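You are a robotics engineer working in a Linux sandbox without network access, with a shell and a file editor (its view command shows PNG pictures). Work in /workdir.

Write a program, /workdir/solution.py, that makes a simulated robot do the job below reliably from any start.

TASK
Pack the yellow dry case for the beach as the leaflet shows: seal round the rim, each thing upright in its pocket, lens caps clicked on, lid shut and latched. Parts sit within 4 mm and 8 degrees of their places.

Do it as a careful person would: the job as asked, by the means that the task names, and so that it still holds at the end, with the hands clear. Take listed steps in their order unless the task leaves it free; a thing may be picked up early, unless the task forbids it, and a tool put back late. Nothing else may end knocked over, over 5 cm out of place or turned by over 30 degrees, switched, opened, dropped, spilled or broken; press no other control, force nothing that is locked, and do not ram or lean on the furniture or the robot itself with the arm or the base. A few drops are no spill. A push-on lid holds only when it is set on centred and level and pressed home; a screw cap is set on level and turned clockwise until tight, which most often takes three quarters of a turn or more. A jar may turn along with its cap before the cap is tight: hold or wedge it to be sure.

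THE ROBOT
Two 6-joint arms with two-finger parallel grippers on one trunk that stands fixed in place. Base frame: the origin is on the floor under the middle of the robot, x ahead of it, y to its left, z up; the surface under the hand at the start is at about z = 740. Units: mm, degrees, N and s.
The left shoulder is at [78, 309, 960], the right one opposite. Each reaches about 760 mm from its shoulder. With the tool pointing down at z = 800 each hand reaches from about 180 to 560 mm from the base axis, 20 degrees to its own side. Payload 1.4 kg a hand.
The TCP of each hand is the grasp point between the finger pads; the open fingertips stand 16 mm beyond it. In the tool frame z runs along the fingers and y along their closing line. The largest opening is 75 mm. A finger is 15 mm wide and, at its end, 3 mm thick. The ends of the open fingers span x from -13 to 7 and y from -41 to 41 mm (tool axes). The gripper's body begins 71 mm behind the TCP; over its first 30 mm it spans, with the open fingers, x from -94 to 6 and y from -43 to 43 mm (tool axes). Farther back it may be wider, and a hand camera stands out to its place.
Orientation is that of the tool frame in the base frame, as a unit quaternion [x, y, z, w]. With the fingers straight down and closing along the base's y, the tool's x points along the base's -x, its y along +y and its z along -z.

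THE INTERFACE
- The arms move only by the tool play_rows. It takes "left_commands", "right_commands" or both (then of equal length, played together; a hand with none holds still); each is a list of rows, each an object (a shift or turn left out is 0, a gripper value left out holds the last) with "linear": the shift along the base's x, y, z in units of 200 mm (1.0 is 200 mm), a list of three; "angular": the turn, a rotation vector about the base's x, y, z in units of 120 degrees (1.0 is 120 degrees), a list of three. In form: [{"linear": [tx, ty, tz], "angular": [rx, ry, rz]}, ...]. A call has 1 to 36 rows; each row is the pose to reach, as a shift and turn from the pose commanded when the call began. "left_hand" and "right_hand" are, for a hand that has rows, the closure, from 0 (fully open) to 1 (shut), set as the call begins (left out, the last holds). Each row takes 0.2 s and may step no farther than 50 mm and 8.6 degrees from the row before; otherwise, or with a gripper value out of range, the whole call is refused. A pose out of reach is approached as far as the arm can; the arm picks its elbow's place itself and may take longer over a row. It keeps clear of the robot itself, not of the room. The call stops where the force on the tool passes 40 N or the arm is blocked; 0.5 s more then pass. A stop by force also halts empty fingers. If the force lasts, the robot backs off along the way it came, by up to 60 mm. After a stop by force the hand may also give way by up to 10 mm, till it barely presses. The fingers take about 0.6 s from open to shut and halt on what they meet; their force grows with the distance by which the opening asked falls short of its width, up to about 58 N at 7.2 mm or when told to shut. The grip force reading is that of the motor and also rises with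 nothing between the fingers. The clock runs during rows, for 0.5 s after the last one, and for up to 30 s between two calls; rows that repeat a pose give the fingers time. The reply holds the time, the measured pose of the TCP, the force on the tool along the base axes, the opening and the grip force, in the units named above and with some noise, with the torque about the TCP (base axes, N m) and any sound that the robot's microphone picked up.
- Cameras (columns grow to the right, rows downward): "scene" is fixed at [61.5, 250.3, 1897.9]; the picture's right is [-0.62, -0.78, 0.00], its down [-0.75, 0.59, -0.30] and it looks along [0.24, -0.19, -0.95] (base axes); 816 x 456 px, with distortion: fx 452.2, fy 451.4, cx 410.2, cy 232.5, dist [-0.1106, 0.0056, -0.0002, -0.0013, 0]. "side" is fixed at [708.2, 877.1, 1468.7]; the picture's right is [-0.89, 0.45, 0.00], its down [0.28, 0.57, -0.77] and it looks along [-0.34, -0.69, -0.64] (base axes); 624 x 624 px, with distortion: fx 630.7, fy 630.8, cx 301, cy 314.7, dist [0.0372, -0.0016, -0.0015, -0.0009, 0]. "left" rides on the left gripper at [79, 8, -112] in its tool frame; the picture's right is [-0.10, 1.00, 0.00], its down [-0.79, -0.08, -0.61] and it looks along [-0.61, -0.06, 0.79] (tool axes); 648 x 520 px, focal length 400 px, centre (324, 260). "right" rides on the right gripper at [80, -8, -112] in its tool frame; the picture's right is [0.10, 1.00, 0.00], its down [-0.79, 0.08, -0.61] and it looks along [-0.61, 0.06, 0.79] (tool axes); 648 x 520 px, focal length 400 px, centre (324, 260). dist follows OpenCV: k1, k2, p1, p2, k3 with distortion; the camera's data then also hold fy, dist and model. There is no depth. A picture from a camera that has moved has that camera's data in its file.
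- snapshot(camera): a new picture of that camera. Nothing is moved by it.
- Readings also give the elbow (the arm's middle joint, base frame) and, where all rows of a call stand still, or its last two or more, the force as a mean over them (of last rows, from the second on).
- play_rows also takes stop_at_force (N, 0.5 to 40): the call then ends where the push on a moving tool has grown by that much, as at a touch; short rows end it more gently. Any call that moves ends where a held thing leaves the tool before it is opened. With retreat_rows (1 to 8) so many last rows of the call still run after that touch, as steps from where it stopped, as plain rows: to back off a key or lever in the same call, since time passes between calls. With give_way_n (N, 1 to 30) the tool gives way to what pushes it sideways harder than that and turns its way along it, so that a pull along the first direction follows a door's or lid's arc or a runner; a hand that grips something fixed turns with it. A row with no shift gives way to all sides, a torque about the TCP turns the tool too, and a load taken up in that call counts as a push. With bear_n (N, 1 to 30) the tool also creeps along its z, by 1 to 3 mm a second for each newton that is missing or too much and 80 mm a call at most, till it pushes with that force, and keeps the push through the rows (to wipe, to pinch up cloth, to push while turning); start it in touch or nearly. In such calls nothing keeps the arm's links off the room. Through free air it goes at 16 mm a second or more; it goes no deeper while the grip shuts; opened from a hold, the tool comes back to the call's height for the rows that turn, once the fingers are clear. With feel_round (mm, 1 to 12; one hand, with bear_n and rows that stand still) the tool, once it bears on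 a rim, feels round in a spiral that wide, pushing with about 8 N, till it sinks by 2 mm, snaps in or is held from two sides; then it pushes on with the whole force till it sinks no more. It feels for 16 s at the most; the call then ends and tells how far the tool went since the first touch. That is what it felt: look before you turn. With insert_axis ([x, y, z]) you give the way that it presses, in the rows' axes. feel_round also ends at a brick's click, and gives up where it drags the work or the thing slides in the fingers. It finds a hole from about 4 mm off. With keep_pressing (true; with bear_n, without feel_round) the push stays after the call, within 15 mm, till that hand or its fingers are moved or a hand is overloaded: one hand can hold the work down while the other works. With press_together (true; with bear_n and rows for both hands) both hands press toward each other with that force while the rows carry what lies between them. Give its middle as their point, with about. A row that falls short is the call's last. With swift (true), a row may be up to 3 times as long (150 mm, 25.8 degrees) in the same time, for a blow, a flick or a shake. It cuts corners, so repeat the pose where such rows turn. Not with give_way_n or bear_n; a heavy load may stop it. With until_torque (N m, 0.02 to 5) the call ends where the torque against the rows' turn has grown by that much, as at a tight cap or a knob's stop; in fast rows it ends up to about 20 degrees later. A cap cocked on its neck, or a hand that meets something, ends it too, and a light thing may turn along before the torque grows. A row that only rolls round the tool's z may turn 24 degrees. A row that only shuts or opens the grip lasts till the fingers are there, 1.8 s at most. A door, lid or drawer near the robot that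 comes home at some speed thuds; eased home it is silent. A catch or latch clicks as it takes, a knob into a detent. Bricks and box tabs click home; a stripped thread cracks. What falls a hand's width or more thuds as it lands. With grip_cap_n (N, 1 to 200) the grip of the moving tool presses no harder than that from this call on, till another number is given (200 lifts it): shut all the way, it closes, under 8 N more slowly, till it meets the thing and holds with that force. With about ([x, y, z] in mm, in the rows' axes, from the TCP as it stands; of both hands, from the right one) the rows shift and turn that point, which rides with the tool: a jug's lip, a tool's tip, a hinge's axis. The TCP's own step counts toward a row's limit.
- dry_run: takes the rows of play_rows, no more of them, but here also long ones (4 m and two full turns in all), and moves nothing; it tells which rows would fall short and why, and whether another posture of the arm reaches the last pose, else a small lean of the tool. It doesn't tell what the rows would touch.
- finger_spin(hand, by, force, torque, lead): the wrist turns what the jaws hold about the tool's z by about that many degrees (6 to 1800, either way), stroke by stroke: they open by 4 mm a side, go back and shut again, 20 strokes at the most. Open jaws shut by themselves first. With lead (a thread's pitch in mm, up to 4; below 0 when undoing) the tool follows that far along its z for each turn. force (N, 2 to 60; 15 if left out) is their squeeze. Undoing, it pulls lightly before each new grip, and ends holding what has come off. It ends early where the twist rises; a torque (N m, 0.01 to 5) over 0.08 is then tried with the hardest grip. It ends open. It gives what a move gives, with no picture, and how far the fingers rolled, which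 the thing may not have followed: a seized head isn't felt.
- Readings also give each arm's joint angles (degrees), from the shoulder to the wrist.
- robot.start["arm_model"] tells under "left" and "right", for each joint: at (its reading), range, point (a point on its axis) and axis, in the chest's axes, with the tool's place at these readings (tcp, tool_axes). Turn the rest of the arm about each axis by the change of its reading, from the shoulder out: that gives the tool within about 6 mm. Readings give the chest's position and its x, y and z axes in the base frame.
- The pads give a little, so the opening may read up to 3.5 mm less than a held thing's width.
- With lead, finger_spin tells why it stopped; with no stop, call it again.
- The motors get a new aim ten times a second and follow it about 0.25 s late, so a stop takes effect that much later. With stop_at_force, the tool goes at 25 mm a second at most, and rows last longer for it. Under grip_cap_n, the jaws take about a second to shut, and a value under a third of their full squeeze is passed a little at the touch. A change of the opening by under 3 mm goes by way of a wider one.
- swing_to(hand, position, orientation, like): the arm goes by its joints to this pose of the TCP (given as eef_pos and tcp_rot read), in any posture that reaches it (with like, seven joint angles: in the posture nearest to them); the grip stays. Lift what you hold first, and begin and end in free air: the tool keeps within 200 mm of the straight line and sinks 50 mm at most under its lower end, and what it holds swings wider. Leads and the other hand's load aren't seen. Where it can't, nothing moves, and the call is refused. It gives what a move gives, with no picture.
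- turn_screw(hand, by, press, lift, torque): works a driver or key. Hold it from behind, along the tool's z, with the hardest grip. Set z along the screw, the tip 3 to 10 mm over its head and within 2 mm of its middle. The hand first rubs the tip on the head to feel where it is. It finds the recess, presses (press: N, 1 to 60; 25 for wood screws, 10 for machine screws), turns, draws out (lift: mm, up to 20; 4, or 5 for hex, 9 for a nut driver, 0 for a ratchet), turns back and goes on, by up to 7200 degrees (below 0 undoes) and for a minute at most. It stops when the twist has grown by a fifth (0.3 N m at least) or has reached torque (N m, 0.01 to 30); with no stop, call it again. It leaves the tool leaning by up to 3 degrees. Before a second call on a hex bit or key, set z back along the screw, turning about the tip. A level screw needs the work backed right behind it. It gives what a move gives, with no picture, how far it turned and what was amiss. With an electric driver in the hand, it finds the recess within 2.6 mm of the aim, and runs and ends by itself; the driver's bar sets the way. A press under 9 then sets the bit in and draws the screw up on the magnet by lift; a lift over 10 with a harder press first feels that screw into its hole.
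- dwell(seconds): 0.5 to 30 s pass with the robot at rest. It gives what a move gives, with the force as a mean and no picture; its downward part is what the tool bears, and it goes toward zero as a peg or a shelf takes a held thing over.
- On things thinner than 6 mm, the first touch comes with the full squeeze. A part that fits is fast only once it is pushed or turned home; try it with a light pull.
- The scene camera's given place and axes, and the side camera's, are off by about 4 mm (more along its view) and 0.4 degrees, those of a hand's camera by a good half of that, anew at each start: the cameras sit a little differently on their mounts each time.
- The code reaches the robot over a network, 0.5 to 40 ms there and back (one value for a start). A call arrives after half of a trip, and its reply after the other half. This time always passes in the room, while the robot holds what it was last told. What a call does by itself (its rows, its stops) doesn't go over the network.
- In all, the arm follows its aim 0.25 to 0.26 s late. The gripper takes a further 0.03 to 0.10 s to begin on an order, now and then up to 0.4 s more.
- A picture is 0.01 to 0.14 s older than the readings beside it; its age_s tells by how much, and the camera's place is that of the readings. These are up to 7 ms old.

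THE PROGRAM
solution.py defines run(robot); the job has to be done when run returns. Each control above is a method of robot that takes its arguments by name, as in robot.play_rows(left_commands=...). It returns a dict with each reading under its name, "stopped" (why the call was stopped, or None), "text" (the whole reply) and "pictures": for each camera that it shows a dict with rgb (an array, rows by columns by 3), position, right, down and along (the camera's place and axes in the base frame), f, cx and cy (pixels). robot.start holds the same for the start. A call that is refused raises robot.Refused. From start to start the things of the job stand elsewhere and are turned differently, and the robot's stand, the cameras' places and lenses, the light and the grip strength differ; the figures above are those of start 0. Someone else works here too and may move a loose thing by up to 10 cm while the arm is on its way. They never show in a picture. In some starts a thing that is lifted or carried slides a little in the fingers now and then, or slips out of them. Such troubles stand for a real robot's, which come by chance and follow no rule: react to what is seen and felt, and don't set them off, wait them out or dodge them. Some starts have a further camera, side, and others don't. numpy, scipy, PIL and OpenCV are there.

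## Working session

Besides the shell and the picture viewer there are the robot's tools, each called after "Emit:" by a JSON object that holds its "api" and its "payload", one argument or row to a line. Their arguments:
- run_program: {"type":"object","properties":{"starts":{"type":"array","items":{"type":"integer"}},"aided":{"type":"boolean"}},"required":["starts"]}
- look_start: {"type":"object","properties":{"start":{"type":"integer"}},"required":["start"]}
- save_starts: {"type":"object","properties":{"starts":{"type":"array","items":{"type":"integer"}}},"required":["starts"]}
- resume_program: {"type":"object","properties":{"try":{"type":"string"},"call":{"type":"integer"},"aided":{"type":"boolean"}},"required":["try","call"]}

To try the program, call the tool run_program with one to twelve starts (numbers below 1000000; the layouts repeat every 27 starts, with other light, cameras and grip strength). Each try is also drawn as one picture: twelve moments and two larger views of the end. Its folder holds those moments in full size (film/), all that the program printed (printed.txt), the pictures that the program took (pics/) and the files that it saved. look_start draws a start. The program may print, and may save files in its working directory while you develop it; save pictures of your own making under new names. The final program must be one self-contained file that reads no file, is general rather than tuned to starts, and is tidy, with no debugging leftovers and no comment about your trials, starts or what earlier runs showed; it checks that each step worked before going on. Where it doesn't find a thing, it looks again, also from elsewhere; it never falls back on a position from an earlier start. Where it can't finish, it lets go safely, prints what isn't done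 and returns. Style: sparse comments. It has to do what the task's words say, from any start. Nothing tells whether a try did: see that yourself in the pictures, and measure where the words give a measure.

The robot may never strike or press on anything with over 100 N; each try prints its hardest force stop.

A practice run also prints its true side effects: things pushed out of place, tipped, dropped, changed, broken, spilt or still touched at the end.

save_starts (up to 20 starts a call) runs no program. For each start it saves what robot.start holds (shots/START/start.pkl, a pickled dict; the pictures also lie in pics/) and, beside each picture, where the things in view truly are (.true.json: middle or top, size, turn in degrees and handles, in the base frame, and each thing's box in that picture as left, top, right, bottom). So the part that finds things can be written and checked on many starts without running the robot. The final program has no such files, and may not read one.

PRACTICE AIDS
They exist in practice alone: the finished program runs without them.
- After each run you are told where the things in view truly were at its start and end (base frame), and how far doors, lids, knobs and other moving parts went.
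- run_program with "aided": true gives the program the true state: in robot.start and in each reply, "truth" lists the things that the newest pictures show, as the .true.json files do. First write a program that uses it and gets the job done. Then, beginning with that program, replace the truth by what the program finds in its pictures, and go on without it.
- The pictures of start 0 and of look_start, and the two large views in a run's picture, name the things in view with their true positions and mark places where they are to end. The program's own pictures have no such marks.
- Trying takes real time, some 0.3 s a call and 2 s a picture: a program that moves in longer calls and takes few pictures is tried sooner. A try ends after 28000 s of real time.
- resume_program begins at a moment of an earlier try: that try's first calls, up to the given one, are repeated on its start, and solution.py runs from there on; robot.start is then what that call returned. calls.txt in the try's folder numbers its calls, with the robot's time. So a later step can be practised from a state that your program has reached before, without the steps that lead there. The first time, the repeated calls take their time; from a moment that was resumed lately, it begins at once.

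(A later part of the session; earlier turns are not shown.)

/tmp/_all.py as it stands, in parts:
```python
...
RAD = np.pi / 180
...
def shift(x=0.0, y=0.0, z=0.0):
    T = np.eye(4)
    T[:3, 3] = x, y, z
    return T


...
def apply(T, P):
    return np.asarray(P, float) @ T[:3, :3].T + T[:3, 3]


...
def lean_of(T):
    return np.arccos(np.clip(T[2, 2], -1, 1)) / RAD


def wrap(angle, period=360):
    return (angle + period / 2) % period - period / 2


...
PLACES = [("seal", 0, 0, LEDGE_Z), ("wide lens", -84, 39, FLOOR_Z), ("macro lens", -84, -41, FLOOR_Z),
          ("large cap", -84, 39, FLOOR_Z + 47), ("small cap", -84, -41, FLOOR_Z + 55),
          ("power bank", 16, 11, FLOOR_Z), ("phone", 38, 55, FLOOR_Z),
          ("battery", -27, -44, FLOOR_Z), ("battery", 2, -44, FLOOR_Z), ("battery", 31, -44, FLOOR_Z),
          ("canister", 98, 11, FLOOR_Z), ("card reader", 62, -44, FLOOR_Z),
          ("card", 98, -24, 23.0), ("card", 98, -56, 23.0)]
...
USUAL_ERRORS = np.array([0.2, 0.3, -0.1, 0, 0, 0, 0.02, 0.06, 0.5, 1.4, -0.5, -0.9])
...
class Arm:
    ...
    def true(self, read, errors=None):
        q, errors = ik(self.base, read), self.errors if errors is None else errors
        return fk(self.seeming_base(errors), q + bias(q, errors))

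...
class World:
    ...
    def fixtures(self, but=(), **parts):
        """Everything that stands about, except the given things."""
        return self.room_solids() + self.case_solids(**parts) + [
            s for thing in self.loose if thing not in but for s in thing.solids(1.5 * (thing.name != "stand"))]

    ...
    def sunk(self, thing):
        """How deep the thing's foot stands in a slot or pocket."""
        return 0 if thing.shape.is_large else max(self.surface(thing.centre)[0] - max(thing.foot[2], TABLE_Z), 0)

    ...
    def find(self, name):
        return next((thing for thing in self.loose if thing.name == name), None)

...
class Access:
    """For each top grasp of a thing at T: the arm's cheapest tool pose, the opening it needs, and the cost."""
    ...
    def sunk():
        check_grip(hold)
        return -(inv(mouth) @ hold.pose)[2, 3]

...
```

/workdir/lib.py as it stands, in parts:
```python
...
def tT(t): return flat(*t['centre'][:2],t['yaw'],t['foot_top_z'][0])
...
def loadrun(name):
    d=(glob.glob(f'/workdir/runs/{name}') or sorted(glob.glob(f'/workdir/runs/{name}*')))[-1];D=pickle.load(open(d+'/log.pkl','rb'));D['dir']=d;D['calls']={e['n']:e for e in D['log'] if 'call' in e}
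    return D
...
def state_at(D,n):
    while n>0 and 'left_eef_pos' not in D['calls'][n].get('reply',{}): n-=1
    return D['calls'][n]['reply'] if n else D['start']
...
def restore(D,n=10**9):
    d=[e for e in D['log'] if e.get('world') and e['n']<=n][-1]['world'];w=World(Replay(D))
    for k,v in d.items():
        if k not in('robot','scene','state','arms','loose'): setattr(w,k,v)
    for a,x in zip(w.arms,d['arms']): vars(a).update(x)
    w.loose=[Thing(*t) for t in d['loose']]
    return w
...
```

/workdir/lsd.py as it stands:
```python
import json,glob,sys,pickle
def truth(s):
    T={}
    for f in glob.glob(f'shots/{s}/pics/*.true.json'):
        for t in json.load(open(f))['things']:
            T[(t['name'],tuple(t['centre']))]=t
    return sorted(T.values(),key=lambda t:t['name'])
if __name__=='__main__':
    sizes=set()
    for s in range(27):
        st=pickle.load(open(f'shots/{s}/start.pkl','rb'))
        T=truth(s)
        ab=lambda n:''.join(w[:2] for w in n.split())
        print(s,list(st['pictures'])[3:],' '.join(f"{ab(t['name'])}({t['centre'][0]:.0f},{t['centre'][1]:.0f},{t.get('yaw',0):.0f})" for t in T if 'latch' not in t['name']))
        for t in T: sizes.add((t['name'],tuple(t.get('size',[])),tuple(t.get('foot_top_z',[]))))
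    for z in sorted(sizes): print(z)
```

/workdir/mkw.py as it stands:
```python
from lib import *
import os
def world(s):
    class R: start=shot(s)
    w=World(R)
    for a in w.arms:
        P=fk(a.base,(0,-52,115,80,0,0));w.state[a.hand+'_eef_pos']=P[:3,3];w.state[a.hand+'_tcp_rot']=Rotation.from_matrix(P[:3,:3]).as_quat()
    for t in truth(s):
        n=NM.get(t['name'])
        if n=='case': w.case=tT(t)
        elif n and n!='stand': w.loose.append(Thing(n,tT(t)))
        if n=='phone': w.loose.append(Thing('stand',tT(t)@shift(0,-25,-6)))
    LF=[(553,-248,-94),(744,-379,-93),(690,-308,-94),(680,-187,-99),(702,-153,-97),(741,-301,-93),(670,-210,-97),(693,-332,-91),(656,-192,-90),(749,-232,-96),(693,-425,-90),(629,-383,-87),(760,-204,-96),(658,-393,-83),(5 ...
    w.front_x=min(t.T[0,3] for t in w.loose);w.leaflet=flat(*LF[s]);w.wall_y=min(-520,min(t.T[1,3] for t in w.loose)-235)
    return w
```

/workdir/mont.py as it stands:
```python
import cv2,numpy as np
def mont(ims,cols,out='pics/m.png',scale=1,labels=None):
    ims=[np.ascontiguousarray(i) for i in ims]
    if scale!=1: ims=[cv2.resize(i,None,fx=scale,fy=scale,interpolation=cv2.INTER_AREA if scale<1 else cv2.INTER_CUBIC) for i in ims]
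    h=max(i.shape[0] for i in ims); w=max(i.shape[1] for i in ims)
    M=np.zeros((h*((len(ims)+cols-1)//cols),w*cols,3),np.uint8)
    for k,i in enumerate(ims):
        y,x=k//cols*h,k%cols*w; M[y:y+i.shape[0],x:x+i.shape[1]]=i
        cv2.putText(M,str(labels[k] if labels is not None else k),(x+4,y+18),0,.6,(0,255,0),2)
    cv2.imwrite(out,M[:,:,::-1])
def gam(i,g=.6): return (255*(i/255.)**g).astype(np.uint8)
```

```bash
cd /workdir; cat src/d_vision.py
```

```text
# ---------------------------------------------------------------- seeing

def nominal_mount(hand):
    s = SIGN[hand]
    T = shift(79.53, -7.8 * s, -111.87 - 0.44 * s)
    axes = [[0.0974 * s, -0.787, -0.6092], [0.9952, 0.077 * s, 0.0597 * s], [0, -0.6121, 0.7908]]
    T[:3, :3] = Rotation.from_matrix(axes).as_matrix()
    return T


def camera_pose(picture):
    T = shift(*picture["position"])
    T[:3, :3] = Rotation.from_matrix(np.array([picture[k] for k in ("right", "down", "along")]).T).as_matrix()
    return T


FAINT, MFAINT, BYE = 0.1, 1.2, 0.5
TONES = np.array([[1 / 3, 1 / 3, 1 / 3], [1.6, -1.6, 0], [0, -1.6, 1.6]], np.float32)


def finger_planes(opening, grow):
    pieces = []
    for side in (-1, 1):
        for pair in zip(FINGER, FINGER[1:]):
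            points = [(x, side * (opening / 2 + y), z) for z, edge, t in pair for x in (edge, 6) for y in (0, t)]
            pieces.append(ConvexHull(points).equations - [0, 0, 0, grow])
    return pieces + [ConvexHull(block(52, 26 + opening / 2, -75, -52, at=(-44, 0))).equations,
                     ConvexHull(block(52, 45, -120, -62, at=(-44, 0))).equations]


def solid_planes(solid, grow=2.0):
    a = np.arange(0, 360, 30 if solid.is_round else 90) * RAD
    normals = np.vstack([np.c_[np.cos(a), np.sin(a), 0 * a], [(0, 0, 1), (0, 0, -1)]])
    reach = norm(normals * solid.half, axis=1) + grow
    return np.c_[normals, -reach] @ inv(solid.T)


def hidden(points, eye, bodies):
    """Which points lie behind one of the convex bodies, each given by its planes."""
    out = np.zeros(len(points), bool)
    for planes in bodies:
        rate = planes[:, :3] @ (points - eye).T
        t = -(planes @ np.r_[eye, 1])[:, None] / np.where(abs(rate) < 1e-9, 1e-9, rate)
        out |= np.where(rate < -1e-9, t, 0).max(0) < np.where(rate < -1e-9, 1, np.minimum(t, 1)).min(0)
    return out


class View:
    """A picture, balanced on the table's grey, with the camera's pose as best known."""

    def __init__(self, picture, T, mount=None, opening=0.0):
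        self.picture, self.T, self.mount = picture, T, mount
        rgb = picture["rgb"].astype(np.float32)
        self.size = np.array(rgb.shape[1::-1])
        self.fingers = [] if mount is None else [planes @ mount for planes in finger_planes(opening, 1.5)]
        self.image = rgb / self.grey(rgb, opening)
        self.tones = self.image @ TONES.T - np.float32([1, 0, 0])
        self.slopes = {}

    def grey(self, rgb, opening):
        if self.mount is None:
            x, y = np.mgrid[330:800:12, -400:650:12].reshape(2, -1)
            seed = pixels = self.sample(rgb, self.project(np.c_[x, y, TABLE_Z + 0 * x]))
        else:
            spots = [(6, s * (opening / 2 + 4), z) for s in (-1, 1) for z in range(-45, -15)]
            seed = self.sample(rgb, self.project(apply(self.T @ inv(self.mount), spots)))
            pixels = rgb[:260:4, ::4].reshape(-1, 3)
        grey = np.median(seed, 0) + 1
        for width in (0.12, 0.07, 0.05):
            tint = np.log((pixels + 1) / grey)
            off = abs(tint - tint.mean(1)[:, None]).max(1)
            neutral = pixels[off <= max(width, np.percentile(off, 10))]
            level = neutral.sum(1)
            grey = np.median(neutral[level >= np.percentile(level, 35)], 0) + 1
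        return grey

    @staticmethod
    def sample(image, uv, method=cv2.INTER_LINEAR):
        grid = uv.astype(np.float32).reshape(len(uv), -1, 2)
        out = cv2.remap(image, grid, None, method, borderMode=cv2.BORDER_REPLICATE)
        return out.reshape(uv.shape[:-1] + image.shape[2:])

    @property
    def eye(self):
        return self.T[:3, 3]

    def project(self, points):
        p = self.picture
        P = (np.asarray(points, float) - self.eye) @ self.T[:3, :3]
        depth = np.maximum(P[..., 2], 5)
        x, y = P[..., 0] / depth, P[..., 1] / depth
        if "dist" in p:
            k1, k2, p1, p2, k3 = p["dist"]
            r = np.minimum(x * x + y * y, 2.5)
            d = 1 + r * (k1 + r * (k2 + r * k3))
            x, y = x * d + 2 * p1 * x * y + p2 * (r + 2 * x * x), y * d + p1 * (r + 2 * y * y) + 2 * p2 * x * y
        return np.stack([x * p["f"] + p["cx"], y * p.get("fy", p["f"]) + p["cy"]], -1) - 0.5

    def sees(self, points, solids=()):
        uv = self.project(points)
        seen = ((uv > 4) & (uv < self.size - 5)).all(1)
        back = inv(self.T)
        bodies = [planes @ back for planes in self.fingers] + [solid_planes(s) for s in solids]
        seen[seen] = ~hidden(points[seen], self.eye, bodies)
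        return seen

    def slope(self, blur):
        if blur not in self.slopes:
            soft = cv2.GaussianBlur(self.tones, (0, 0), blur)
            self.slopes[blur] = [cv2.Sobel(soft, -1, *order, scale=0.31 * blur) for order in ((1, 0), (0, 1))]
        return self.slopes[blur]


def table_front(view, solids):
    """An x just short of where the floor's colour gives way to the table's grey."""
    x, y = np.mgrid[140:480:5, -420:760:10]
    points = np.dstack([x, y, TABLE_Z + 0 * x]).reshape(-1, 3)
    tones = View.sample(cv2.blur(view.tones, (3, 3)), view.project(points))
    is_grey = (abs(tones[:, 1] - tones[:, 2]) < 0.16 * (1 + tones[:, 0])) & (abs(tones[:, 0]) < 0.45)
    votes = np.where(is_grey, 1, -1) * view.sees(points, solids)
    return x[np.cumsum(votes.reshape(x.shape).sum(1)).argmin(), 0] - 15


def facing_parts(shape, T, eye):
    local_eye, sheen = apply(inv(T), eye), shape.sheen * (1 - T[2, 2] ** 2)
    return [(apply(T, points), colour + sheen * (k == 0)) for k, (points, colour, side) in enumerate(shape.parts)
            if side is None or (local_eye - points[0]) @ side > 0.15 * norm(local_eye - points[0])]


def edge_field(image, faint):
    """The direction of the edge at each pixel as a doubled angle, fading out where it is faint."""
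    gx, gy = (cv2.Sobel(image, -1, *order) for order in ((1, 0), (0, 1)))
    xx, yy, xy = (np.einsum("ijk,ijk->ij", a, b) for a, b in ((gx, gx), (gy, gy), (gx, gy)))
    return np.dstack([xx - yy, 2 * xy]) / (xx + yy + np.float32(faint ** 2))[..., None]


def search(view, shape, centre, radius, turns, grain, solids=(), z=TABLE_Z, ground=GREY, by_edges=0.0):
    """Matches the painted shape against the picture, laid flat; gives (score, pose), best first."""
    level = z + 0.8 * abs(turns[0][2, :3]) @ shape.size
    eye = view.eye

    def laid(points):
        return (eye[:2] + (points - eye)[:, :2] * ((eye[2] - level) / (eye[2] - points[:, 2:])) - centre) / grain

    drawings = [[(laid(points), colour) for points, colour in facing_parts(shape, shift(*centre, z) @ turn, eye)]
                for turn in turns]
    every = np.vstack([points for drawing in drawings for points, _ in drawing])
    low, high = np.floor(every.min(0)).astype(int) - 5, np.ceil(every.max(0)).astype(int) + 6
    if (high - low).max() > 400:
        return []
    n = int(radius / grain) + 1
    x, y = np.meshgrid(np.arange(low[0] - n, high[0] + n), np.arange(low[1] - n, high[1] + n))
    grid = np.dstack([x * grain + centre[0], y * grain + centre[1], level + 0 * x])
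    sparse = grid[::2, ::2]
    seen = view.sees(sparse.reshape(-1, 3), solids).reshape(sparse.shape[:2]).astype(np.float32)
    seen = cv2.resize(seen, x.shape[::-1], interpolation=cv2.INTER_NEAREST)
    base = TONES @ ground - [1, 0, 0]
    picture = view.sample(view.tones, view.project(grid)) - base.astype(np.float32)
    field = edge_field(cv2.GaussianBlur(picture, (0, 0), 0.7), FAINT) * seen[..., None]
    picture = cv2.GaussianBlur(picture * seen[..., None], (0, 0), 0.7)
    power, light = (picture ** 2).sum(2), picture[..., 0].copy()

    def match(a, b):
        return cv2.matchTemplate(a, b, cv2.TM_CCORR)

    scores = []
    for drawing in drawings:
        canvas = np.zeros((*(3 * (high - low))[::-1], 4), np.float32)
        for points, colour in drawing:
            hull = cv2.convexHull(np.round(((points - low) * 3 + 1) * 8).astype(np.int32))
            cv2.fillConvexPoly(canvas, hull, [*(TONES @ (colour - ground)).tolist(), 1.0], shift=3)
        canvas = cv2.resize(canvas, tuple(high - low), interpolation=cv2.INTER_AREA)
        window = cv2.dilate((canvas[..., 3] > 0).astype(np.float32), np.ones((7, 7)))
        model = cv2.GaussianBlur(canvas[..., :3].copy(), (0, 0), 1.0)
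        model[..., 0] -= model[..., 0].sum() / window.sum() * 0.7
        model *= window[..., None]
        own = (model ** 2).sum(2)
        mean = match(light, window) / window.sum()
        shown = match(seen, own)
        common = match(picture, model) - 0.7 * mean * model[..., 0].sum()
        spread = match(power, window) - 0.91 * mean ** 2 * window.sum()
        score = 2 * common / (spread + 0.75 * shown + 0.25 * own.sum())
        if by_edges:
            edges = edge_field(canvas * np.float32([1, 1, 1, 0.5]), MFAINT)
            own = norm(edges, axis=2)
            score += by_edges * (match(field, edges) / (0.75 * match(seen, own) + 0.25 * own.sum()) - score)
        scores.append(score)
    best, which = np.max(scores, 0), np.argmax(scores, 0)
    peaks = np.argwhere((best >= cv2.dilate(best, np.ones((7, 7)))) & (best > 0.25))
    found = [(float(best[i, j]), shift(centre[0] + (j - n) * grain, centre[1] + (i - n) * grain, z) @ turns[which[i, j]])
             for i, j in peaks]
    return sorted(found, key=lambda f: -f[0])[:6]


def turns_for(shape, grain, rest=np.eye(4)):
    step = np.clip(4.5 * grain / shape.size.max() / RAD, 3, 20)
    turn = shape.turn if abs(rest[2, 2]) > 0.99 else 360
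    return rot(2, np.linspace(0, turn, int(turn / step) + 1, endpoint=False)) @ rest


def sweep(view, shape, low, high, cell, turns, grain, solids):
    """Searches a rectangle of the table, cell by cell, as perspective changes the shape's look."""
    low, span = np.array(low, float), np.subtract(high, low)
    count = np.ceil(span / cell).astype(int)
    found = [f for index in np.ndindex(*count)
             for f in search(view, shape, low + (np.array(index) + 0.5) * span / count, (span / count).max() / 2 + grain,
                             turns, grain, solids)]
    kept = []
    for score, T in sorted(found, key=lambda f: -f[0]):
        if (T[:2, 3] > low).all() and (T[:2, 3] < high).all() and all(norm(T[:2, 3] - K[:2, 3]) > 22 for _, K in kept):
            kept.append((score, T))
    return kept


# An edge sample is a row of: point, tangent, outward direction, change of colour going outward.
# A change of zero stands for any change.

def outline(view, shape, T, ground=GREY, spacing=4.0):
    """Edge samples, in the shape's frame, along the visible borders of its painted parts."""
    hulls = []
    for points, colour in facing_parts(shape, T, view.eye):
        uv = view.project(points)
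        order = cv2.convexHull(uv.astype(np.float32), returnPoints=False)[:, 0]
        step = np.roll(uv[order], -1, 0) - uv[order]
        length = norm(step, axis=1) + 1e-9
        hulls.append((points[order], uv[order], step[:, ::-1] * [1, -1] / length[:, None], length, colour))
    rows = [np.zeros((0, 12))]
    for k, (points, uv, normal, length, colour) in enumerate(hulls):
        if len(points) < 3:
            continue
        # The short ends of a thin outline are sampled more densely, or they would have no say.
        spread = 2 * normal.T @ (normal * length[:, None]) / length.sum() + 0.05 * np.eye(2)
        length = length * (normal @ inv(spread) * normal).sum(1) ** 0.6 + 1e-9
        ends = np.cumsum(length)
        along = np.arange(spacing / 2, ends[-1], max(spacing, ends[-1] / 250))
        i = np.searchsorted(ends, along)
        tangent = np.roll(points, -1, 0)[i] - points[i]
        P = points[i] + tangent * (1 - (ends[i] - along) / length[i])[:, None]
        spot = view.project(P)
        beyond, keep = np.tile(np.array(ground, float), (len(P), 1)), np.ones(len(P), bool)
        for j, (_, other, other_normal, _, other_colour) in enumerate(hulls):
            probe = spot + normal[i] * np.reshape([1.5] if j < k else [-1.5, 0.5], (-1, 1, 1))
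            inside = ((probe @ other_normal.T - (other * other_normal).sum(1)) < 0).all(2).any(0)
            if j < k:
                beyond[inside] = other_colour
            elif j > k:
                keep &= ~inside
        keep &= abs(beyond - colour).max(1) > 0.01
        outward = normal[i] @ view.T[:3, :2].T
        tangent /= norm(tangent, axis=1)[:, None] + 1e-9
        rows.append(np.c_[apply(inv(T), P), tangent @ T[:3, :3], outward @ T[:3, :3], beyond - colour][keep])
    return np.vstack(rows)


def rectangle_edges(at, half, z, change, spacing=3.0, corner=1.5):
    rows = []
    for axis, side in itertools.product((0, 1), (-1, 1)):
        out, along = side * np.eye(3)[axis], np.eye(3)[1 - axis]
        span = max(half[1 - axis] - corner, 0)
        rows += [[*(np.r_[at, z] + out * half[axis] + along * t), *along, *out, *change]
                 for t in np.linspace(-span, span, int(2 * span / spacing) + 1)]
    return np.array(rows)


def circle_edges(at, r, z, change, spacing=3.0):
    return np.array([[at[0] + r * np.cos(a), at[1] + r * np.sin(a), z, -np.sin(a), np.cos(a), 0,
                      np.cos(a), np.sin(a), 0, *change] for a in np.arange(0, 2 * np.pi, spacing / r)])


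def pocket_edges(name, x, y, z, change):
    shape = SHAPES[name]
    half = shape.size[:2] / 2 + (0.87, 0.57 if name == "card" else 0.87)
    if shape.is_round:
        return circle_edges((x, y), half[0], z, change)
    return rectangle_edges((x, y), half, z, change, *((1.2, 0.9) if name == "card" else ()))


def facing(eye, E):
    """How far outside of each edge the eye is, against its height above it."""
    return ((eye - E[:, :3]) * E[:, 6:9]).sum(1) / (eye[2] - E[:, 2])


def case_edges(eye, filled):
    """Edge samples of the open case as seen from a point in its frame."""
    def crossing(E, z):
        return E[:, :2] + (eye - E[:, :3])[:, :2] * ((z - E[:, 2:3]) / (eye[2] - E[:, 2:3]))

    def over_lip(E):
        return (abs(crossing(E, LIP_Z)) < np.subtract(LIP, 2)).all(1)

    def plain(E):
        return (E[:, 7] < 0.5) & (abs(abs(E[:, 0]) - LATCH_X) > 32)

    rows, sealed = [], PLACES[0] in filled
    for place in POCKETS:
        if place not in filled:
            name, x, y, floor = place
            E = pocket_edges(name, x, y, FOAM_Z, np.subtract(FOAM, POCKET_DARK) * [1.1, 0.95, 0.85])
            rows.append(E[over_lip(E)])
            E = pocket_edges(name, x, y, floor + 0.5, np.subtract(POCKET_DARK, POCKET_FLOOR))[::2]
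            off = (crossing(E, FOAM_Z) - (x, y)) / np.maximum(SHAPES[name].size[:2] / 2 - 2, 1e-3)
            rows.append(E[over_lip(E) & (norm(off, 2 if SHAPES[name].is_round else np.inf, axis=1) < 1)])
    E = rectangle_edges((0, 0), LIP, LIP_Z, np.subtract(YELLOW, FOAM), 5, 10)
    rows.append(E[facing(eye, E) > 0.03])
    E = rectangle_edges((0, 0), LIP, FOAM_Z, np.subtract(YELLOW, FOAM), 5, 10)
    rows.append(E[(facing(eye, E) < -0.2) & over_lip(E)])
    E = rectangle_edges((0, 0), BODY, 7.1, np.subtract(FOAM, YELLOW), 7, 16)
    rows.append(E[(facing(eye, E) > 0.1) & plain(E) & ((abs(E[:, 1]) > 45) | (not sealed))])
    if sealed:
        E = rectangle_edges((0, 0), np.subtract(LIP_OUTER, 0.3), LIP_Z, np.subtract(TEAL, YELLOW), 5, 12)
        rows.append(E[facing(eye, E) < -0.05])
    else:
        E = rectangle_edges((0, 0), BODY, LEDGE_Z - 1.2, np.subtract(GREY, YELLOW), 7, 16)
        rows.append(E[(facing(eye, E) < -0.03) & (facing(eye, E) > -0.45) & plain(E)])
    return np.vstack(rows)


def shut_case_edges(eye):
    """The same for the shut case, whose clear lid pales what lies under it."""
    pale = np.subtract(GREY, YELLOW)
    E = rectangle_edges((0, 0), (135, 92), 57, 0.3 * pale, 5, 12)
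    rows = [E[facing(eye, E) < 0]]
    for z, side in ((56, -1), (48, 1)):
        E = rectangle_edges((0, -103), (22, 7.6), z, pale, 1.2, 2.5)
        rows.append(E[(side * facing(eye, E) > 0) & (E[:, 7] < 0.5)])
    for z, side in ((48, -1), (LEDGE_Z, 1)):
        E = rectangle_edges((0, 0), (136, 93), z, side * np.subtract(YELLOW, TEAL), 5, 12)
        rows.append(E[(facing(eye, E) > 0.25) & (abs(E[:, 0]) > 95) & (abs(E[:, 1]) > 25)])
    for name, x, y, z in PLACES:
        if "cap" in name:
            rows += [circle_edges((x, y), SHAPES[name].size[0] / 2 - inset, z + 13, np.full(3, change), 8)
                     for inset, change in ((4.9, -0.3), (7.3, 0.3))]
    return np.vstack(rows)


class Sight:
    """Edge samples as one view shows them, and how they move with the pose's free terms."""

    def __init__(self, view, edges, T, pivot, basis):
        self.view = view
        P = apply(T, edges[:, :3])
        self.uv = view.project(P)
        tangent, outward = (view.project(P + 0.1 * edges[:, k:k + 3] @ T[:3, :3].T) - self.uv for k in (3, 6))
        self.tangent = tangent / (norm(tangent, axis=1)[:, None] + 1e-12)
        self.normal = self.tangent[:, ::-1] * [1, -1]
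        self.normal *= np.where((self.normal * outward).sum(1) < 0, -1, 1)[:, None]
        change = edges[:, 9:] @ TONES.T
        self.is_any = ~change.any(1)
        self.contrast = np.where(self.is_any, 0.15, norm(change, axis=1))
        self.change = (change / self.contrast[:, None]).astype(np.float32)
        self.flow = np.stack([view.project(apply(pivot @ exp6(b * 1e-3) @ inv(pivot), P)) - self.uv
                              for b in basis], -1) * 1e3
        self.rate = (self.flow * self.normal[..., None]).sum(1)

    def strength(self, slopes, pick=slice(None)):
        """The part of the slopes of colour that goes the expected way."""
        either = np.sqrt(np.einsum("...i,...i", slopes, slopes))
        return np.where(self.is_any[pick, None], either, (slopes @ self.change[pick, :, None])[..., 0])

    def support(self, trials, blur):
        """How well the picture's slopes agree with the edges, for each trial step."""
        pick = slice(None, None, len(self.uv) // 110 + 1)
        uv = self.uv[pick, None] + (self.flow[pick] @ trials.T).transpose(0, 2, 1)
        gx, gy = (View.sample(g, uv, cv2.INTER_NEAREST) for g in self.view.slope(blur))
        nx, ny = self.normal[pick].T[..., None, None].astype(np.float32)
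        across, along = self.strength(gx * nx + gy * ny, pick), self.strength(gx * ny - gy * nx, pick)
        faint = np.where(self.is_any[pick, None], 0.005, 0.02)
        return (across * abs(across) / (across ** 2 + along ** 2 + faint)).clip(-0.2).sum(0)

    def measure(self, reach):
        """Offset of the likeliest edge along each normal, and its weight."""
        k = np.arange(-reach - 1.5, reach + 1.51, 0.5)
        line = self.uv[:, None] + k[:, None] * self.normal[:, None]
        profile = sum(View.sample(self.view.tones, line + a * self.tangent[:, None], cv2.INTER_CUBIC)
                      for a in (-1.2, 0, 1.2)) / 3
        slope = self.strength(profile[:, 4:] - profile[:, :-4])
        before, at, after, k = slope[:, :-2], slope[:, 1:-1], slope[:, 2:], k[3:-3]
        peak = np.maximum(at, 0) * (at > before) * (at >= after)
        best = np.arange(len(peak)), (np.sqrt(peak) * np.exp(-0.5 * (k / reach) ** 2)).argmax(1)
        fine = np.clip((before - after)[best] / ((before - 2 * at + after)[best] - 1e-6), -1, 1) / 4
        return k[best[1]] + fine, np.clip(peak[best] / (0.05 + 0.18 * self.contrast) - 0.15, 0, 1)


class Fit:
    """Fits a pose to edges in one or more views.

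    Each source is (view, frame, edges); the model stands at frame @ T, and edges(view, frame @ T)
    gives its visible samples. T may shift and turn in the pivot's frame with the given spreads.
    """

    def __init__(self, sources, T, spread, pivot=None):
        self.sources, self.start, self.pivot = sources, T, T if pivot is None else pivot
        self.basis = np.diag(np.array(spread, float))
        self.T, self.quality, self.count, self.step, self.information = T, 0.0, 0, np.zeros(6), np.eye(6)
        sights = self.sights(self.step)
        if sum(len(s.uv) for s in sights) < 12:
            return
        results = [self.polish(step) for step in self.explore(sights)]
        _, self.quality, self.count, self.step, self.information = max(results, key=lambda r: r[0])
        self.T = self.pose(self.step)

    def pose(self, step):
        return self.pivot @ exp6(step @ self.basis) @ inv(self.pivot) @ self.start

    @property
    def covariance(self):
        return self.basis @ inv(self.information) @ self.basis

    def sights(self, step):
        T = self.pose(step)
        pivot = T @ inv(self.start) @ self.pivot
        seen = [(view, edges(view, frame @ T), frame) for view, frame, edges in self.sources]
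        return [Sight(view, E, frame @ T, frame @ pivot, self.basis) for view, E, frame in seen if len(E)]

    def explore(self, sights):
        """Random search from coarse to fine; gives up to three different promising steps."""
        rng = np.random.default_rng(0)
        rate = np.vstack([s.rate for s in sights])
        metric = rate.T @ rate / len(rate)
        reach = np.sqrt(np.trace(metric))
        trials = np.vstack([np.zeros(6), rng.normal(size=(4000 if reach > 8 else 1200, 6)) * 1.15])
        for blur in (6.0, 4.0, 2.5, 2.5, 1.5, 1.5):
            if blur > max(reach / 2.5, 1.5):
                continue
            score = sum(s.support(trials, blur) for s in sights) - 0.25 * (trials ** 2).sum(1)
            elite = []
            for step in trials[np.argsort(-score)[:150]]:
                if len(elite) < 8 and all((step - e) @ metric @ (step - e) > blur ** 2 for e in elite):
                    elite.append(step)
            scatter = np.linalg.cholesky(inv(metric / (0.45 * blur) ** 2 + 2 * np.eye(6)))
            trials = np.vstack([elite, np.repeat(elite, 150, 0) + rng.normal(size=(150 * len(elite), 6)) @ scatter.T])
        return elite[:3]

    def polish(self, step):
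        result = (-np.inf, 0.0, 0, step, np.eye(6))
        for reach in (6, 4, 3):
            sights = self.sights(step)
            if not sights:
                break
            rate = np.vstack([s.rate for s in sights])
            offset, weight = np.hstack([s.measure(reach) for s in sights])
            move = np.zeros(6)
            for scale in (0.6, 0.45, 0.3, 0.3):
                w = 0.7 * weight / (1 + ((offset - rate @ move) / (scale * reach)) ** 2) ** 2
                information = rate.T @ (rate * w[:, None]) + np.eye(6)
                move = np.linalg.solve(information, rate.T @ (w * offset) - step)
            step = step + move
            agree = weight * np.exp(-0.5 * (offset - rate @ move) ** 2)
            result = (agree.sum() - 0.3 * len(agree) - 0.4 * step @ step, agree.sum() / max(len(agree), 20),
                      len(agree), step, information)
        return result


def shape_source(view, shape, solids=(), frame=None, ground=GREY):
    """With no ground given, any change of colour counts as an edge."""
    def edges(view, T):
        E = outline(view, shape, T, ground or GREY)
        if ground is None or shape.is_pale:
            E[:, 9:] = 0
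        return E[view.sees(apply(T, E[:, :3]), solids)]
    return view, np.eye(4) if frame is None else frame, edges


def case_source(view, filled=(), solids=(), is_shut=False):
    def edges(view, T):
        eye = apply(inv(T), view.eye)
        E = shut_case_edges(eye) if is_shut else case_edges(eye, filled)
        return E[view.sees(apply(T, E[:, :3]), solids)]
    return view, np.eye(4), edges


def finger_source(view, opening):
    border = np.array([(-44.7, 1.8, -28.4), (-12.7, -0.1, 7.8), (-2.7, 0.2, 17.3),
                       (5.6, 2.8, 15.4), (5.9, 7.5, -11.8), (6, 17.9, -37)]) + (0, opening / 2, 0)
    rows = []
    for side, (k, count) in itertools.product((-1, 1), ((0, 16), (1, 9), (3, 14), (4, 20))):
        a, b = border[k:k + 2] * (1, side, 1)
        rows += [[*(a + (b - a) * t), *(b - a) / norm(b - a), 0, side * np.sign(k - 2), 0, 0.6, 0.6, 0.6]
                 for t in np.linspace(0.1, 0.9, count)]
    return view, view.T @ inv(view.mount), lambda *_: np.array(rows)
```

```bash
cd /workdir; cat lib.py; cat sk.py; cat feas.py; ls runs | tail -30
```

```text
import glob,pickle,time,sys,json
_src=''.join(open(f).read() for f in sorted(glob.glob('/workdir/src/*.py')))
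open('/tmp/_all.py','w').write(_src)
exec(compile(_src,'/tmp/_all.py','exec'))
from mont import *
from lsd import truth
np.set_printoptions(precision=2,suppress=True,linewidth=170)
NM={'wide lens':'wide lens','macro lens':'macro lens','large lens cap':'large cap','small lens cap':'small cap','orange power bank':'power bank','spare phone':'phone','spare battery':'battery','silica gel canister':'canister','pocket card reader':'card reader','camera card':'card','case seal':'seal','dry case':'case','slotted block':'stand'}
def tT(t): return flat(*t['centre'][:2],t['yaw'],t['foot_top_z'][0])
def shot(s): return pickle.load(open(f'/workdir/shots/{s}/start.pkl','rb'))
def drawfit(f,k=0,size=330,pad=14):
    v=f.sources[k][0];ss=[s for s in f.sights(f.step) if s.view is v]
    if not ss: return cv2.resize(gam(v.picture['rgb']),(size,size))
    s=ss[0];o,w=s.measure(3);lo,hi=s.uv.min(0)-pad,s.uv.max(0)+pad;z=size/(hi-lo).max();c=(lo+hi)/2
    A=np.array([[-z,0,size/2+z*c[0]],[0,-z,size/2+z*c[1]]]);im=cv2.warpAffine(gam(v.picture['rgb'],.65),A,(size,size),flags=cv2.INTER_CUBIC)
    for u,e,ww in zip(s.uv@A[:,:2].T+A[:,2],o,w): cv2.circle(im,tuple((u*8).round().astype(int)),6,(0,255,0) if abs(e)<.8 and ww>.3 else (255,0,0),-1,cv2.LINE_AA,3)
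    return im
def loadrun(name):
    d=(glob.glob(f'/workdir/runs/{name}') or sorted(glob.glob(f'/workdir/runs/{name}*')))[-1];D=pickle.load(open(d+'/log.pkl','rb'));D['dir']=d;D['calls']={e['n']:e for e in D['log'] if 'call' in e}
    return D
def getpic(D,n):
    if 'files' not in D:
        F=sorted((f for f in glob.glob(D['dir']+'/pics/*.png') if not f.split('/')[-1].startswith('000_')),key=lambda f:int(f.split('/')[-1].split('_')[0]))
        N=[k for k,e in D['calls'].items() if e.get('reply',{}).get('pictures')];D['files']=dict(zip(N[::-1],F[::-1]))
    c,p=list(D['calls'][n]['reply']['pictures'].items())[0]
    return dict(p,rgb=cv2.imread(D['files'][n])[:,:,::-1].copy())
class Replay:
    """feeds recorded replies back in order"""
    class Refused(Exception): pass
    class End(BaseException): pass
    def __init__(s,D,upto=10**9): s.D=D;s.start=D['start'];s.n=0;s.upto=upto;s.log=[]
    def note(s,*a,**k): pass
    def __getattr__(s,name):
        def f(**k):
            s.n+=1;e=s.D['calls'].get(s.n)
            if e is None or s.n>s.upto or e['call']!=name: raise s.End(s.n,name)
            r=dict(e['reply'])
            if r.get('pictures'): r['pictures']={list(r['pictures'])[0]:getpic(s.D,s.n)}
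            return r
        return f
def state_at(D,n):
    while n>0 and 'left_eef_pos' not in D['calls'][n].get('reply',{}): n-=1
    return D['calls'][n]['reply'] if n else D['start']
def snaps(D): return [(n,e['args']['camera']) for n,e in D['calls'].items() if e['call']=='snapshot']
def NOTE(*a,**k): pass
def restore(D,n=10**9):
    d=[e for e in D['log'] if e.get('world') and e['n']<=n][-1]['world'];w=World(Replay(D))
    for k,v in d.items():
        if k not in('robot','scene','state','arms','loose'): setattr(w,k,v)
    for a,x in zip(w.arms,d['arms']): vars(a).update(x)
    w.loose=[Thing(*t) for t in d['loose']]
    return w
def viewat(D,w,n):
    w.state.update(state_at(D,n));a=w.arms[D['calls'][n]['args']['camera']=='right'];return a,a.view_of(getpic(D,n))
def recal(D,w):
    """new-model calibration for an old run"""
    class F: covariance=np.zeros((6,6))
    name,before,case,ev=[r for r in pickle.load(open('/tmp/kal.pkl','rb')) if D['dir'].endswith(r[0])][0]
    u=World(Replay(D));u.case=flat(*before[:2,3],yaw_of(before))
    for kind,h,read,seen,z in ev:
        if kind=='c':
            a=u.arms[h=='right'];v=F();v.read=read;v.T=a.true(read)@a.mount;f=F();f.T=a.true(read)@seen;u.correct(a,v,f)
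    for a,b in zip(w.arms,u.arms): a.errors=b.errors
    w.case,w.covariance=u.case,u.covariance
    return w
from mkw import *
for s in map(int,sys.argv[1:]) if sys.argv[1:] else range(27):
    w=world(s);out=[]
    for place in PLACES:
        name=place[0];th=w.find(name)
        if th is None: w.filled.append(place);continue
        if name in('phone','card'):
            ch,th=choose_holds(w,place)
            if not ch: out.append(name+' NONE')
            else:
                th=ch[0].thing;d=log6(ch[0].reach@inv(ch[0].grasp));h=ch[0]
                if ch[-1].cost>4: out.append(f"{name} r={norm((th.centre-h.arm.base[:3,3])[:2]):.0f} c={ch[-1].cost:.0f} lean={lean_of(h.reach@inv(h.grasp)):.0f} tw={wrap(yaw_of(h.reach@inv(h.grasp)),180):.0f} tilt={180-lean_of(h.grasp):.0f} p={len(ch)-1}")
        w.loose.remove(th);w.filled.append(place)
    if out: print(s,' | '.join(out),flush=True)
from mkw import *
for s in map(int,sys.argv[1:]) if sys.argv[1:] else range(27):
    w=world(s);out=[]
    for place in PLACES:
        name=place[0]
        if w.find(name) is None: w.filled.append(place);continue
        t=time.time();ch,th=choose_holds(w,place);t=time.time()-t
        if not ch: out.append(name+' NONE')
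        else:
            th=ch[0].thing
            if len(ch)>1 or ch[-1].cost>6:
                out.append(f"{'LID '*bool(ch[0].lid_plan)}{name[:6]} c={ch[-1].cost:.0f} t={t:.0f} skew={norm(gap(ch[0].reach,ch[0].grasp)[3:]):.0f} "+' '.join(f"{h.arm.hand[0]}{180-lean_of(h.grasp):.0f}/{h.width:.0f}" for h in ch))
        w.loose.remove(th);w.filled.append(place)
    if out: print(s,' | '.join(out),flush=True)
027_start3
027_start41
027_start5
027_start9
028_start12
028_start15
028_start16
028_start17
028_start18
028_start20
028_start21
028_start23
028_start24
028_start26
028_start28
028_start5
029_start5
030_start5
031_start29
031_start31
031_start33
031_start34
031_start35
031_start37
031_start38
031_start39
031_start46
031_start49
031_start5
031_start59
```

```bash
cd /workdir; export OMP_NUM_THREADS=1; cat mkw.py; cat > sk2.py <<'E'
from mkw import *
for s in map(int,sys.argv[1:]) if sys.argv[1:] else range(27):
    w=world(s);out=[]
    for place in PLACES:
        name=place[0];th=w.find(name)
        if th is None: w.filled.append(place);continue
        if name in('phone','card'):
            st=w.find('stand');best=None
            for L in (0,2,4,6,8,10,12,14,16,18,20):
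                for a in w.arms:
                    if norm((th.centre-a.base[:3,3])[:2])>680: continue
                    A=Access(a,th,th.T,w.fixtures([th]),12,w.sunk(th)+6,[(L,0),(-L,0)])
                    if A.cost.min()<np.inf:
                        k=A.cost.argmin();b=apply(inv(st.T),a.base[:3,3]);p=apply(inv(st.T),th.centre)
                        best=f"{name} {a.hand[0]} r={norm((th.centre-a.base[:3,3])[:2]):.0f} {'near' if b[1]*p[1]>0 else 'far'} L={L} c={A.cost.min()-.6*L:.1f} tilt={180-lean_of(A.grasps[k]):.0f}"
                if best: break
            if L or 'c=0' not in best: out.append(best or name+' NONE')
        w.loose.remove(th);w.filled.append(place)
    if out: print(s,' | '.join(out),flush=True)
E
(python3 - $(seq 0 13) < sk2.py > /tmp/a.txt &  python3 - $(seq 14 26) < sk2.py > /tmp/b.txt; wait); cat /tmp/a.txt /tmp/b.txt; python3 - 1 3 9 12 16 26 < sk.py
```

```text
from lib import *
import os
def world(s):
    class R: start=shot(s)
    w=World(R)
    for a in w.arms:
        P=fk(a.base,(0,-52,115,80,0,0));w.state[a.hand+'_eef_pos']=P[:3,3];w.state[a.hand+'_tcp_rot']=Rotation.from_matrix(P[:3,:3]).as_quat()
    for t in truth(s):
        n=NM.get(t['name'])
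        if n=='case': w.case=tT(t)
        elif n and n!='stand': w.loose.append(Thing(n,tT(t)))
        if n=='phone': w.loose.append(Thing('stand',tT(t)@shift(0,-25,-6)))
    LF=[(553,-248,-94),(744,-379,-93),(690,-308,-94),(680,-187,-99),(702,-153,-97),(741,-301,-93),(670,-210,-97),(693,-332,-91),(656,-192,-90),(749,-232,-96),(693,-425,-90),(629,-383,-87),(760,-204,-96),(658,-393,-83),(598,-305,-99),(630,-367,-87),(758,-228,-96),(633,-179,-92),(650,-283,-95),(584,-219,-86),(580,-320,-86),(682,-322,-93),(650,-205,-86),(718,-164,-97),(681,-236,-104),(693,-276,-80),(742,-364,-92)]
    w.front_x=min(t.T[0,3] for t in w.loose);w.leaflet=flat(*LF[s]);w.wall_y=min(-520,min(t.T[1,3] for t in w.loose)-235)
    return w
1 phone r r=546 far L=8 c=1.1 tilt=5
2 phone r r=518 far L=0 c=1.4 tilt=25
4 phone r r=520 far L=0 c=1.6 tilt=25
9 phone r r=609 far L=18 c=2.8 tilt=20 | card l r=622 near L=0 c=1.6 tilt=40 | card r r=565 near L=8 c=2.4 tilt=10
10 phone r r=522 far L=0 c=1.6 tilt=25
12 phone r r=626 far L=20 c=2.8 tilt=30 | card r r=585 near L=8 c=4.1 tilt=45 | card r r=570 near L=10 c=2.2 tilt=5
16 phone r r=610 far L=14 c=2.7 tilt=45 | card r r=576 near L=0 c=3.9 tilt=55 | card r r=551 near L=2 c=3.2 tilt=25
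17 phone r r=537 far L=0 c=2.4 tilt=35
23 phone r r=555 far L=6 c=2.9 tilt=15
24 phone r r=510 far L=0 c=1.3 tilt=15
26 phone r r=600 far L=16 c=2.1 tilt=30 | card r r=559 near L=4 c=3.3 tilt=25 | card r r=546 near L=6 c=1.7 tilt=5
1 phone r=546 c=15 lean=16 tw=0 tilt=40 p=0
3 phone r=518 c=9 lean=0 tw=0 tilt=65 p=1 | card r=601 c=10 lean=12 tw=0 tilt=35 p=0 | card r=634 c=14 lean=16 tw=0 tilt=40 p=0
9 phone r=681 c=8 lean=0 tw=0 tilt=50 p=0 | card r=565 c=17 lean=20 tw=0 tilt=20 p=0
12 phone r=626 c=25 lean=20 tw=0 tilt=40 p=1 | card r=570 c=9 lean=12 tw=0 tilt=25 p=0 | card r=585 c=10 lean=8 tw=0 tilt=45 p=0
16 phone r=610 c=19 lean=16 tw=0 tilt=35 p=1 | card r=551 c=5 lean=4 tw=0 tilt=35 p=0 | card r=576 c=6 lean=0 tw=0 tilt=55 p=0
26 phone r=600 c=15 lean=20 tw=0 tilt=25 p=0 | card r=546 c=6 lean=8 tw=0 tilt=15 p=0 | card r=559 c=6 lean=8 tw=0 tilt=30 p=0
```

```bash
cd /workdir; tail -8 runs/031_start5/o.txt | cut -c1-330; grep -n -A22 "plan name=card " runs/031_start39/o.txt | sed -n '24,60p' | cut -c1-170; ls runs/031_start39
```

```text
468 swing at=29.5 lead=[0.9 4.5 0.9] width=43.9
469 swing at=14.0 lead=[1. 4.5 2.8] width=43.9
470 TEXT heard: thud
470 swing at=0.0 lead=[0.8 3.9 0.4] width=43.9
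475 case d=[0.1 -2.3 3.1 0.3 0.3 0.1] q=0.68/150
475 plan name=latch hand=right end=0 yaw=-90 tilts=[-17.5 -27.5]
477 TEXT right hand out of reach, approached as far as the arm can: row 28 (row 28: the arm would meet the other arm; short by 14.0 mm and 3.0 degrees)
479 cpu 62
253-393 slot d=[0.7 -0.1 0.9 -0.9 -0.4 -0. ] q=0.92/162
254-393 spot name=card q=0.76/21
255-397 at grip miss=[0. 0.3 0.3 0.2 -0.1 0.3]
256-398 gripped width=1.0 slid=[-0.5 -0. 0.1 -0. -0.3 -0. ] force=56.0
257-401 held name=card kept=0.85 slid=0.88 d=[0.8 0.1 0.2 -0.3 0.2 0.1] wide=[0.6 0.4 2.8] q=0.85/33
258-403 held name=card kept=0.72 slid=0.86 d=[0.9 0.1 0.3 -0. 0. 0.1] wide=[1.9 -0.1 -2.2] q=0.75/68
259-403 case d=[-0.3 0.1 -0.2 0. 0. -0. ] q=0.74/196
260-406 held name=card kept=0.92 slid=0.94 d=[0.9 0.1 0.3 0.1 -0.1 -0.1] wide=[1.8 -0.3 -1.1] q=0.81/95
261-406 case d=[-0.5 -0.5 0. 0. 0. 0. ] q=0.67/133
262-409 over off=[0.2 -0.7 2.3 0.1 -0. -0.1] lead=[1.9 -1.3 0.7 0.3 0.1 0.2]
263-410 down feels=False off=[0.5 0.5 -7.3 0.3 0.1 -0.2] lead=[0.9 -0.9 0.7 0.2 0.4 0.3]
264-412 home off=[-0.3 0. -13.6 0.2 0.2 -0.1] lead=[1.3 -1.6 -3.1 0.1 0.3 0.2]
265-416 case d=[1.3 1.2 0.3 0. -0. -0.1] q=0.61/169
266-416 inspect name=card qs=[80.5 78. 62. ] high=0.2 q=0.81/19
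267-416 ck 
268:418 plan name=card hand=right cost=16.7 passes=0 tilt=15
269-420 slot d=[0.2 15.6 -0.4 0.8 0.4 0.4] q=0.06/254
270-420 SETBACK why=missing
271-422 changes at=[] odds=[]
272-424 spot name=stand radius=125 merit=0
273-427 case d=[-0.6 -1. -0.8 -0.1 0.1 0.2] q=0.89/130
274-427 spot name=stand radius=140 merit=0
275-431 spot name=stand radius=70 merit=0
276-433 spot name=stand radius=70 merit=0
277-435 spot name=stand radius=70 merit=0
278-437 spot name=stand radius=70 merit=0
279-440 spot name=stand radius=125 merit=0
280-443 spot name=stand radius=130 merit=0.99 q=0.29/212
281-445 spot name=stand radius=130 merit=0
282-447 case d=[-1.3 -0.6 -0. 0.1 0.1 0.1] q=0.78/101
283-447 spot name=stand radius=130 merit=0
284-453 spot name=stand radius=70 merit=0
285-455 spot name=stand radius=70 merit=0
286-457 spot name=stand radius=70 merit=0
287-460 spot name=stand radius=130 merit=0
288-462 spot name=stand radius=130 merit=0
289-464 case d=[-1.2 -1.5 -0.6 -0.2 0. -0. ] q=0.87/142
calls.txt
film
film.png
log.pkl
o.txt
pics
printed.txt
solution.py
```

```bash
cd /workdir; export OMP_NUM_THREADS=1; cat > jam.py <<'E'
from lib import *
import os
for d in sorted(glob.glob('runs/0*')):
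    nm=d.split('/')[-1]
    if int(nm[:3])<int(sys.argv[1]) or not os.path.exists(d+'/log.pkl'): continue
    s=int(nm.split('start')[1])
    if s%27 not in (1,3,9,12,16,23,26): continue
    D=loadrun(nm);L=D['log'];name=None
    def blk(i,step):
        while 0<=i<len(L):
            for t in (L[i].get('reply') or {}).get('truth') or []:
                if t['name']=='slotted block': return t
            i+=step
    for i,e in enumerate(L):
        if e.get('tag')=='plan': name,hand,first=e['name'],e['hand'],True
        if e.get('tag')=='gripped' and name in('card','phone') and first:
            first=False;a,b=blk(i,-1),blk(i,1)
            if not a or not b: continue
            st=state_at(D,e['n']);T=shift(*st[hand+'_eef_pos']);T[:3,:3]=Rotation.from_quat(st[hand+'_tcp_rot']).as_matrix()
            try:
                w=restore(D,e['n']);arm=w.arms[hand=='right']
                if len(arm.errors)!=12: arm.errors=np.r_[arm.errors[:6],USUAL_ERRORS[6:]]
                T=arm.true(T)
            except Exception as x: pass
            y=(inv(tT(a))@T)[:3,1];y=y*np.sign(y[1]);lean=-np.arcsin(y[2])/RAD*(1 if name=='phone' else -1)
            if abs(lean)>4: print(nm,name,hand[0],f"out={lean:.0f} yaw={a['yaw']:.0f}",np.subtract(b['centre'],a['centre']).round(),round(wrap(b['yaw']-a['yaw'],180)),b.get('tilt'))
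E
python3 - 14 < jam.py
```

```text
016_start1 phone r out=-12 yaw=-86 [ 0. -1.  0.] 0 0
019_start3 card l out=13 yaw=-111 [-3.  2.  8.] 1 6
019_start9 card l out=5 yaw=-63 [1. 0. 0.] -1 0
019_start9 card r out=8 yaw=-64 [0. 0. 0.] 1 0
024_start12 phone r out=-20 yaw=-86 [ 0.  0. -3.] 0 0
024_start12 card r out=11 yaw=-86 [-2. -1. 10.] -1 7
024_start12 card r out=10 yaw=-87 [0. 0. 0.] 0 0
025_start43 phone r out=-15 yaw=-98 [ 0.  0. -1.] 0 0
027_start1 phone r out=-11 yaw=-87 [0. 0. 0.] 0 0
027_start26 phone r out=-19 yaw=-93 [-1. -1. -2.] 0 0
027_start26 card r out=7 yaw=-94 [0. 0. 0.] 0 0
027_start26 card r out=6 yaw=-93 [0. 0. 0.] 0 0
027_start3 card l out=8 yaw=-109 [-1.  0.  0.] 0 0
027_start3 card l out=15 yaw=-109 [-2.  2.  6.] -1 7
027_start9 card r out=8 yaw=-63 [0. 0. 0.] 0 0
028_start12 phone r out=-20 yaw=-86 [ 0. -1. -2.] 0 0
028_start12 card r out=10 yaw=-86 [-1.  1. -1.] 0 0
028_start12 card r out=14 yaw=-85 [-2.  0.  7.] -1 7
028_start16 phone r out=-15 yaw=-99 [-1.  0.  0.] 0 0
028_start16 card r out=6 yaw=-99 [1. 0. 0.] 1 0
028_start23 phone r out=-8 yaw=-88 [-1.  0.  0.] 0 0
028_start26 phone r out=-18 yaw=-93 [ 0.  0. -2.] 0 0
028_start26 card r out=7 yaw=-94 [0. 0. 0.] 0 0
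028_start26 card r out=6 yaw=-94 [0. 0. 0.] 0 0
028_start28 phone r out=-11 yaw=-87 [0. 0. 0.] 0 0
031_start39 phone r out=-19 yaw=-85 [ 1.  0. -3.] 0 0
031_start39 card r out=17 yaw=-85 [-3. -2.  7.] 0 7
```

```bash
cd /workdir; export OMP_NUM_THREADS=1; cat > jam2.py <<'E'
from lib import *
for nm in sys.argv[1:]:
    D=loadrun(nm);L=D['log']
    for i,e in enumerate(L):
        if e.get('tag')=='plan': name,hand,first=e['name'],e['hand'],True
        if e.get('tag')=='gripped' and name in('card','phone') and first:
            first=False;out=[];a=None
            for n in range(e['n']-1,e['n']+7):
                r=D['calls'][n].get('reply') or {}
                for t in r.get('truth') or []:
                    if t['name']=='slotted block':
                        a=a or t;out.append(f"{n-e['n']}:{np.subtract(t['centre'],a['centre']).round().astype(int)}/{t.get('tilt')}")
            print(nm,name,' '.join(out))
E
python3 - 019_start3 024_start12 027_start3 028_start12 031_start39 027_start26 < jam2.py; python3 - <<'E'
from lib import *
print([t for t in truth(0) if t['name'] in('slotted block','camera card')])
E
```

```text
019_start3 phone -1:[0 0 0]/0 0:[ 2 -1  0]/0 1:[ 0 -2  0]/0 2:[ 0 -2  0]/0 3:[ 0 -2  0]/0
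019_start3 card -1:[0 0 0]/0 0:[0 0 1]/2 1:[-3  2  9]/6 2:[-1 15 28]/20 3:[-1 15 28]/20
024_start12 phone -1:[0 0 0]/0 0:[0 0 3]/4 1:[0 0 0]/0 2:[0 0 0]/0 3:[0 0 0]/0 4:[0 0 0]/0 5:[0 0 0]/0
024_start12 card -1:[0 0 0]/0 0:[2 0 0]/0 1:[ 0 -1 10]/7 2:[ 1 -3  0]/0 3:[ 1 -3  0]/0
024_start12 card -1:[0 0 0]/0 0:[1 0 0]/0 1:[1 0 0]/0 2:[1 0 0]/0 3:[1 0 0]/0
024_start12 card -1:[0 0 0]/0 0:[0 0 0]/0 1:[0 0 0]/0 2:[0 0 0]/0 3:[0 0 0]/0 4:[0 0 0]/0 5:[0 0 0]/0 6:[0 0 0]/0
027_start3 phone -1:[0 0 0]/0 0:[0 0 0]/0 1:[-1 -1  0]/0 2:[-1 -1  0]/0 3:[-1 -1  0]/0 4:[-1 -1  0]/0
027_start3 card -1:[0 0 0]/0 0:[0 0 0]/0 1:[-1  0  0]/0 2:[-1  0  0]/0 3:[-1  0  0]/0
027_start3 card -1:[0 0 0]/0 0:[0 0 4]/6 1:[-2  2 10]/7 2:[-3  6 28]/19 3:[-3  6 28]/19
028_start12 phone -1:[0 0 0]/0 0:[0 0 2]/3 1:[ 0 -1  0]/0 2:[ 0 -1  0]/0 3:[ 0 -1  0]/0 4:[ 0 -1  0]/0 5:[ 0 -1  0]/0 6:[ 0 -1  0]/0
028_start12 card -1:[0 0 0]/0 0:[1 0 1]/1 1:[0 1 0]/0 2:[0 1 0]/0 3:[0 1 0]/0
028_start12 card -1:[0 0 0]/0 0:[0 0 3]/4 1:[-2  0 10]/7 2:[ -4 -11  28]/20 3:[ -4 -11  28]/20
031_start39 phone -1:[0 0 0]/0 0:[0 1 3]/3 1:[1 1 0]/0 2:[1 1 0]/0 3:[1 1 0]/0 4:[1 1 0]/0 5:[1 1 0]/0 6:[1 1 0]/0
031_start39 card -1:[0 0 0]/0 0:[-2  0  3]/4 1:[-5 -2 10]/7 2:[-7 -5 29]/20 3:[-7 -5 29]/20
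027_start26 phone -1:[0 0 0]/0 0:[-1  0  2]/2 1:[-2 -1  0]/0 2:[-2 -1  0]/0 3:[-2 -1  0]/0
027_start26 card -1:[0 0 0]/0 0:[1 1 0]/0 1:[1 1 0]/0 2:[1 1 0]/0 3:[1 1 0]/0
027_start26 card -1:[0 0 0]/0 0:[ 0 -1  0]/0 1:[ 0 -1  0]/0 2:[ 0 -1  0]/0 3:[ 0 -1  0]/0
027_start26 card 
027_start26 card 
[{'name': 'camera card', 'centre': [402.0, -197.0, 762.0], 'size': [24.0, 2.0, 32.0], 'yaw': -86.0, 'tilt': 0, 'foot_top_z': [746.0, 778.0]}, {'name': 'camera card', 'centre': [408.0, -277.0, 762.0], 'size': [24.0, 2.0, 32.0], 'yaw': -86.0, 'tilt': 0, 'foot_top_z': [746.0, 778.0]}]
```

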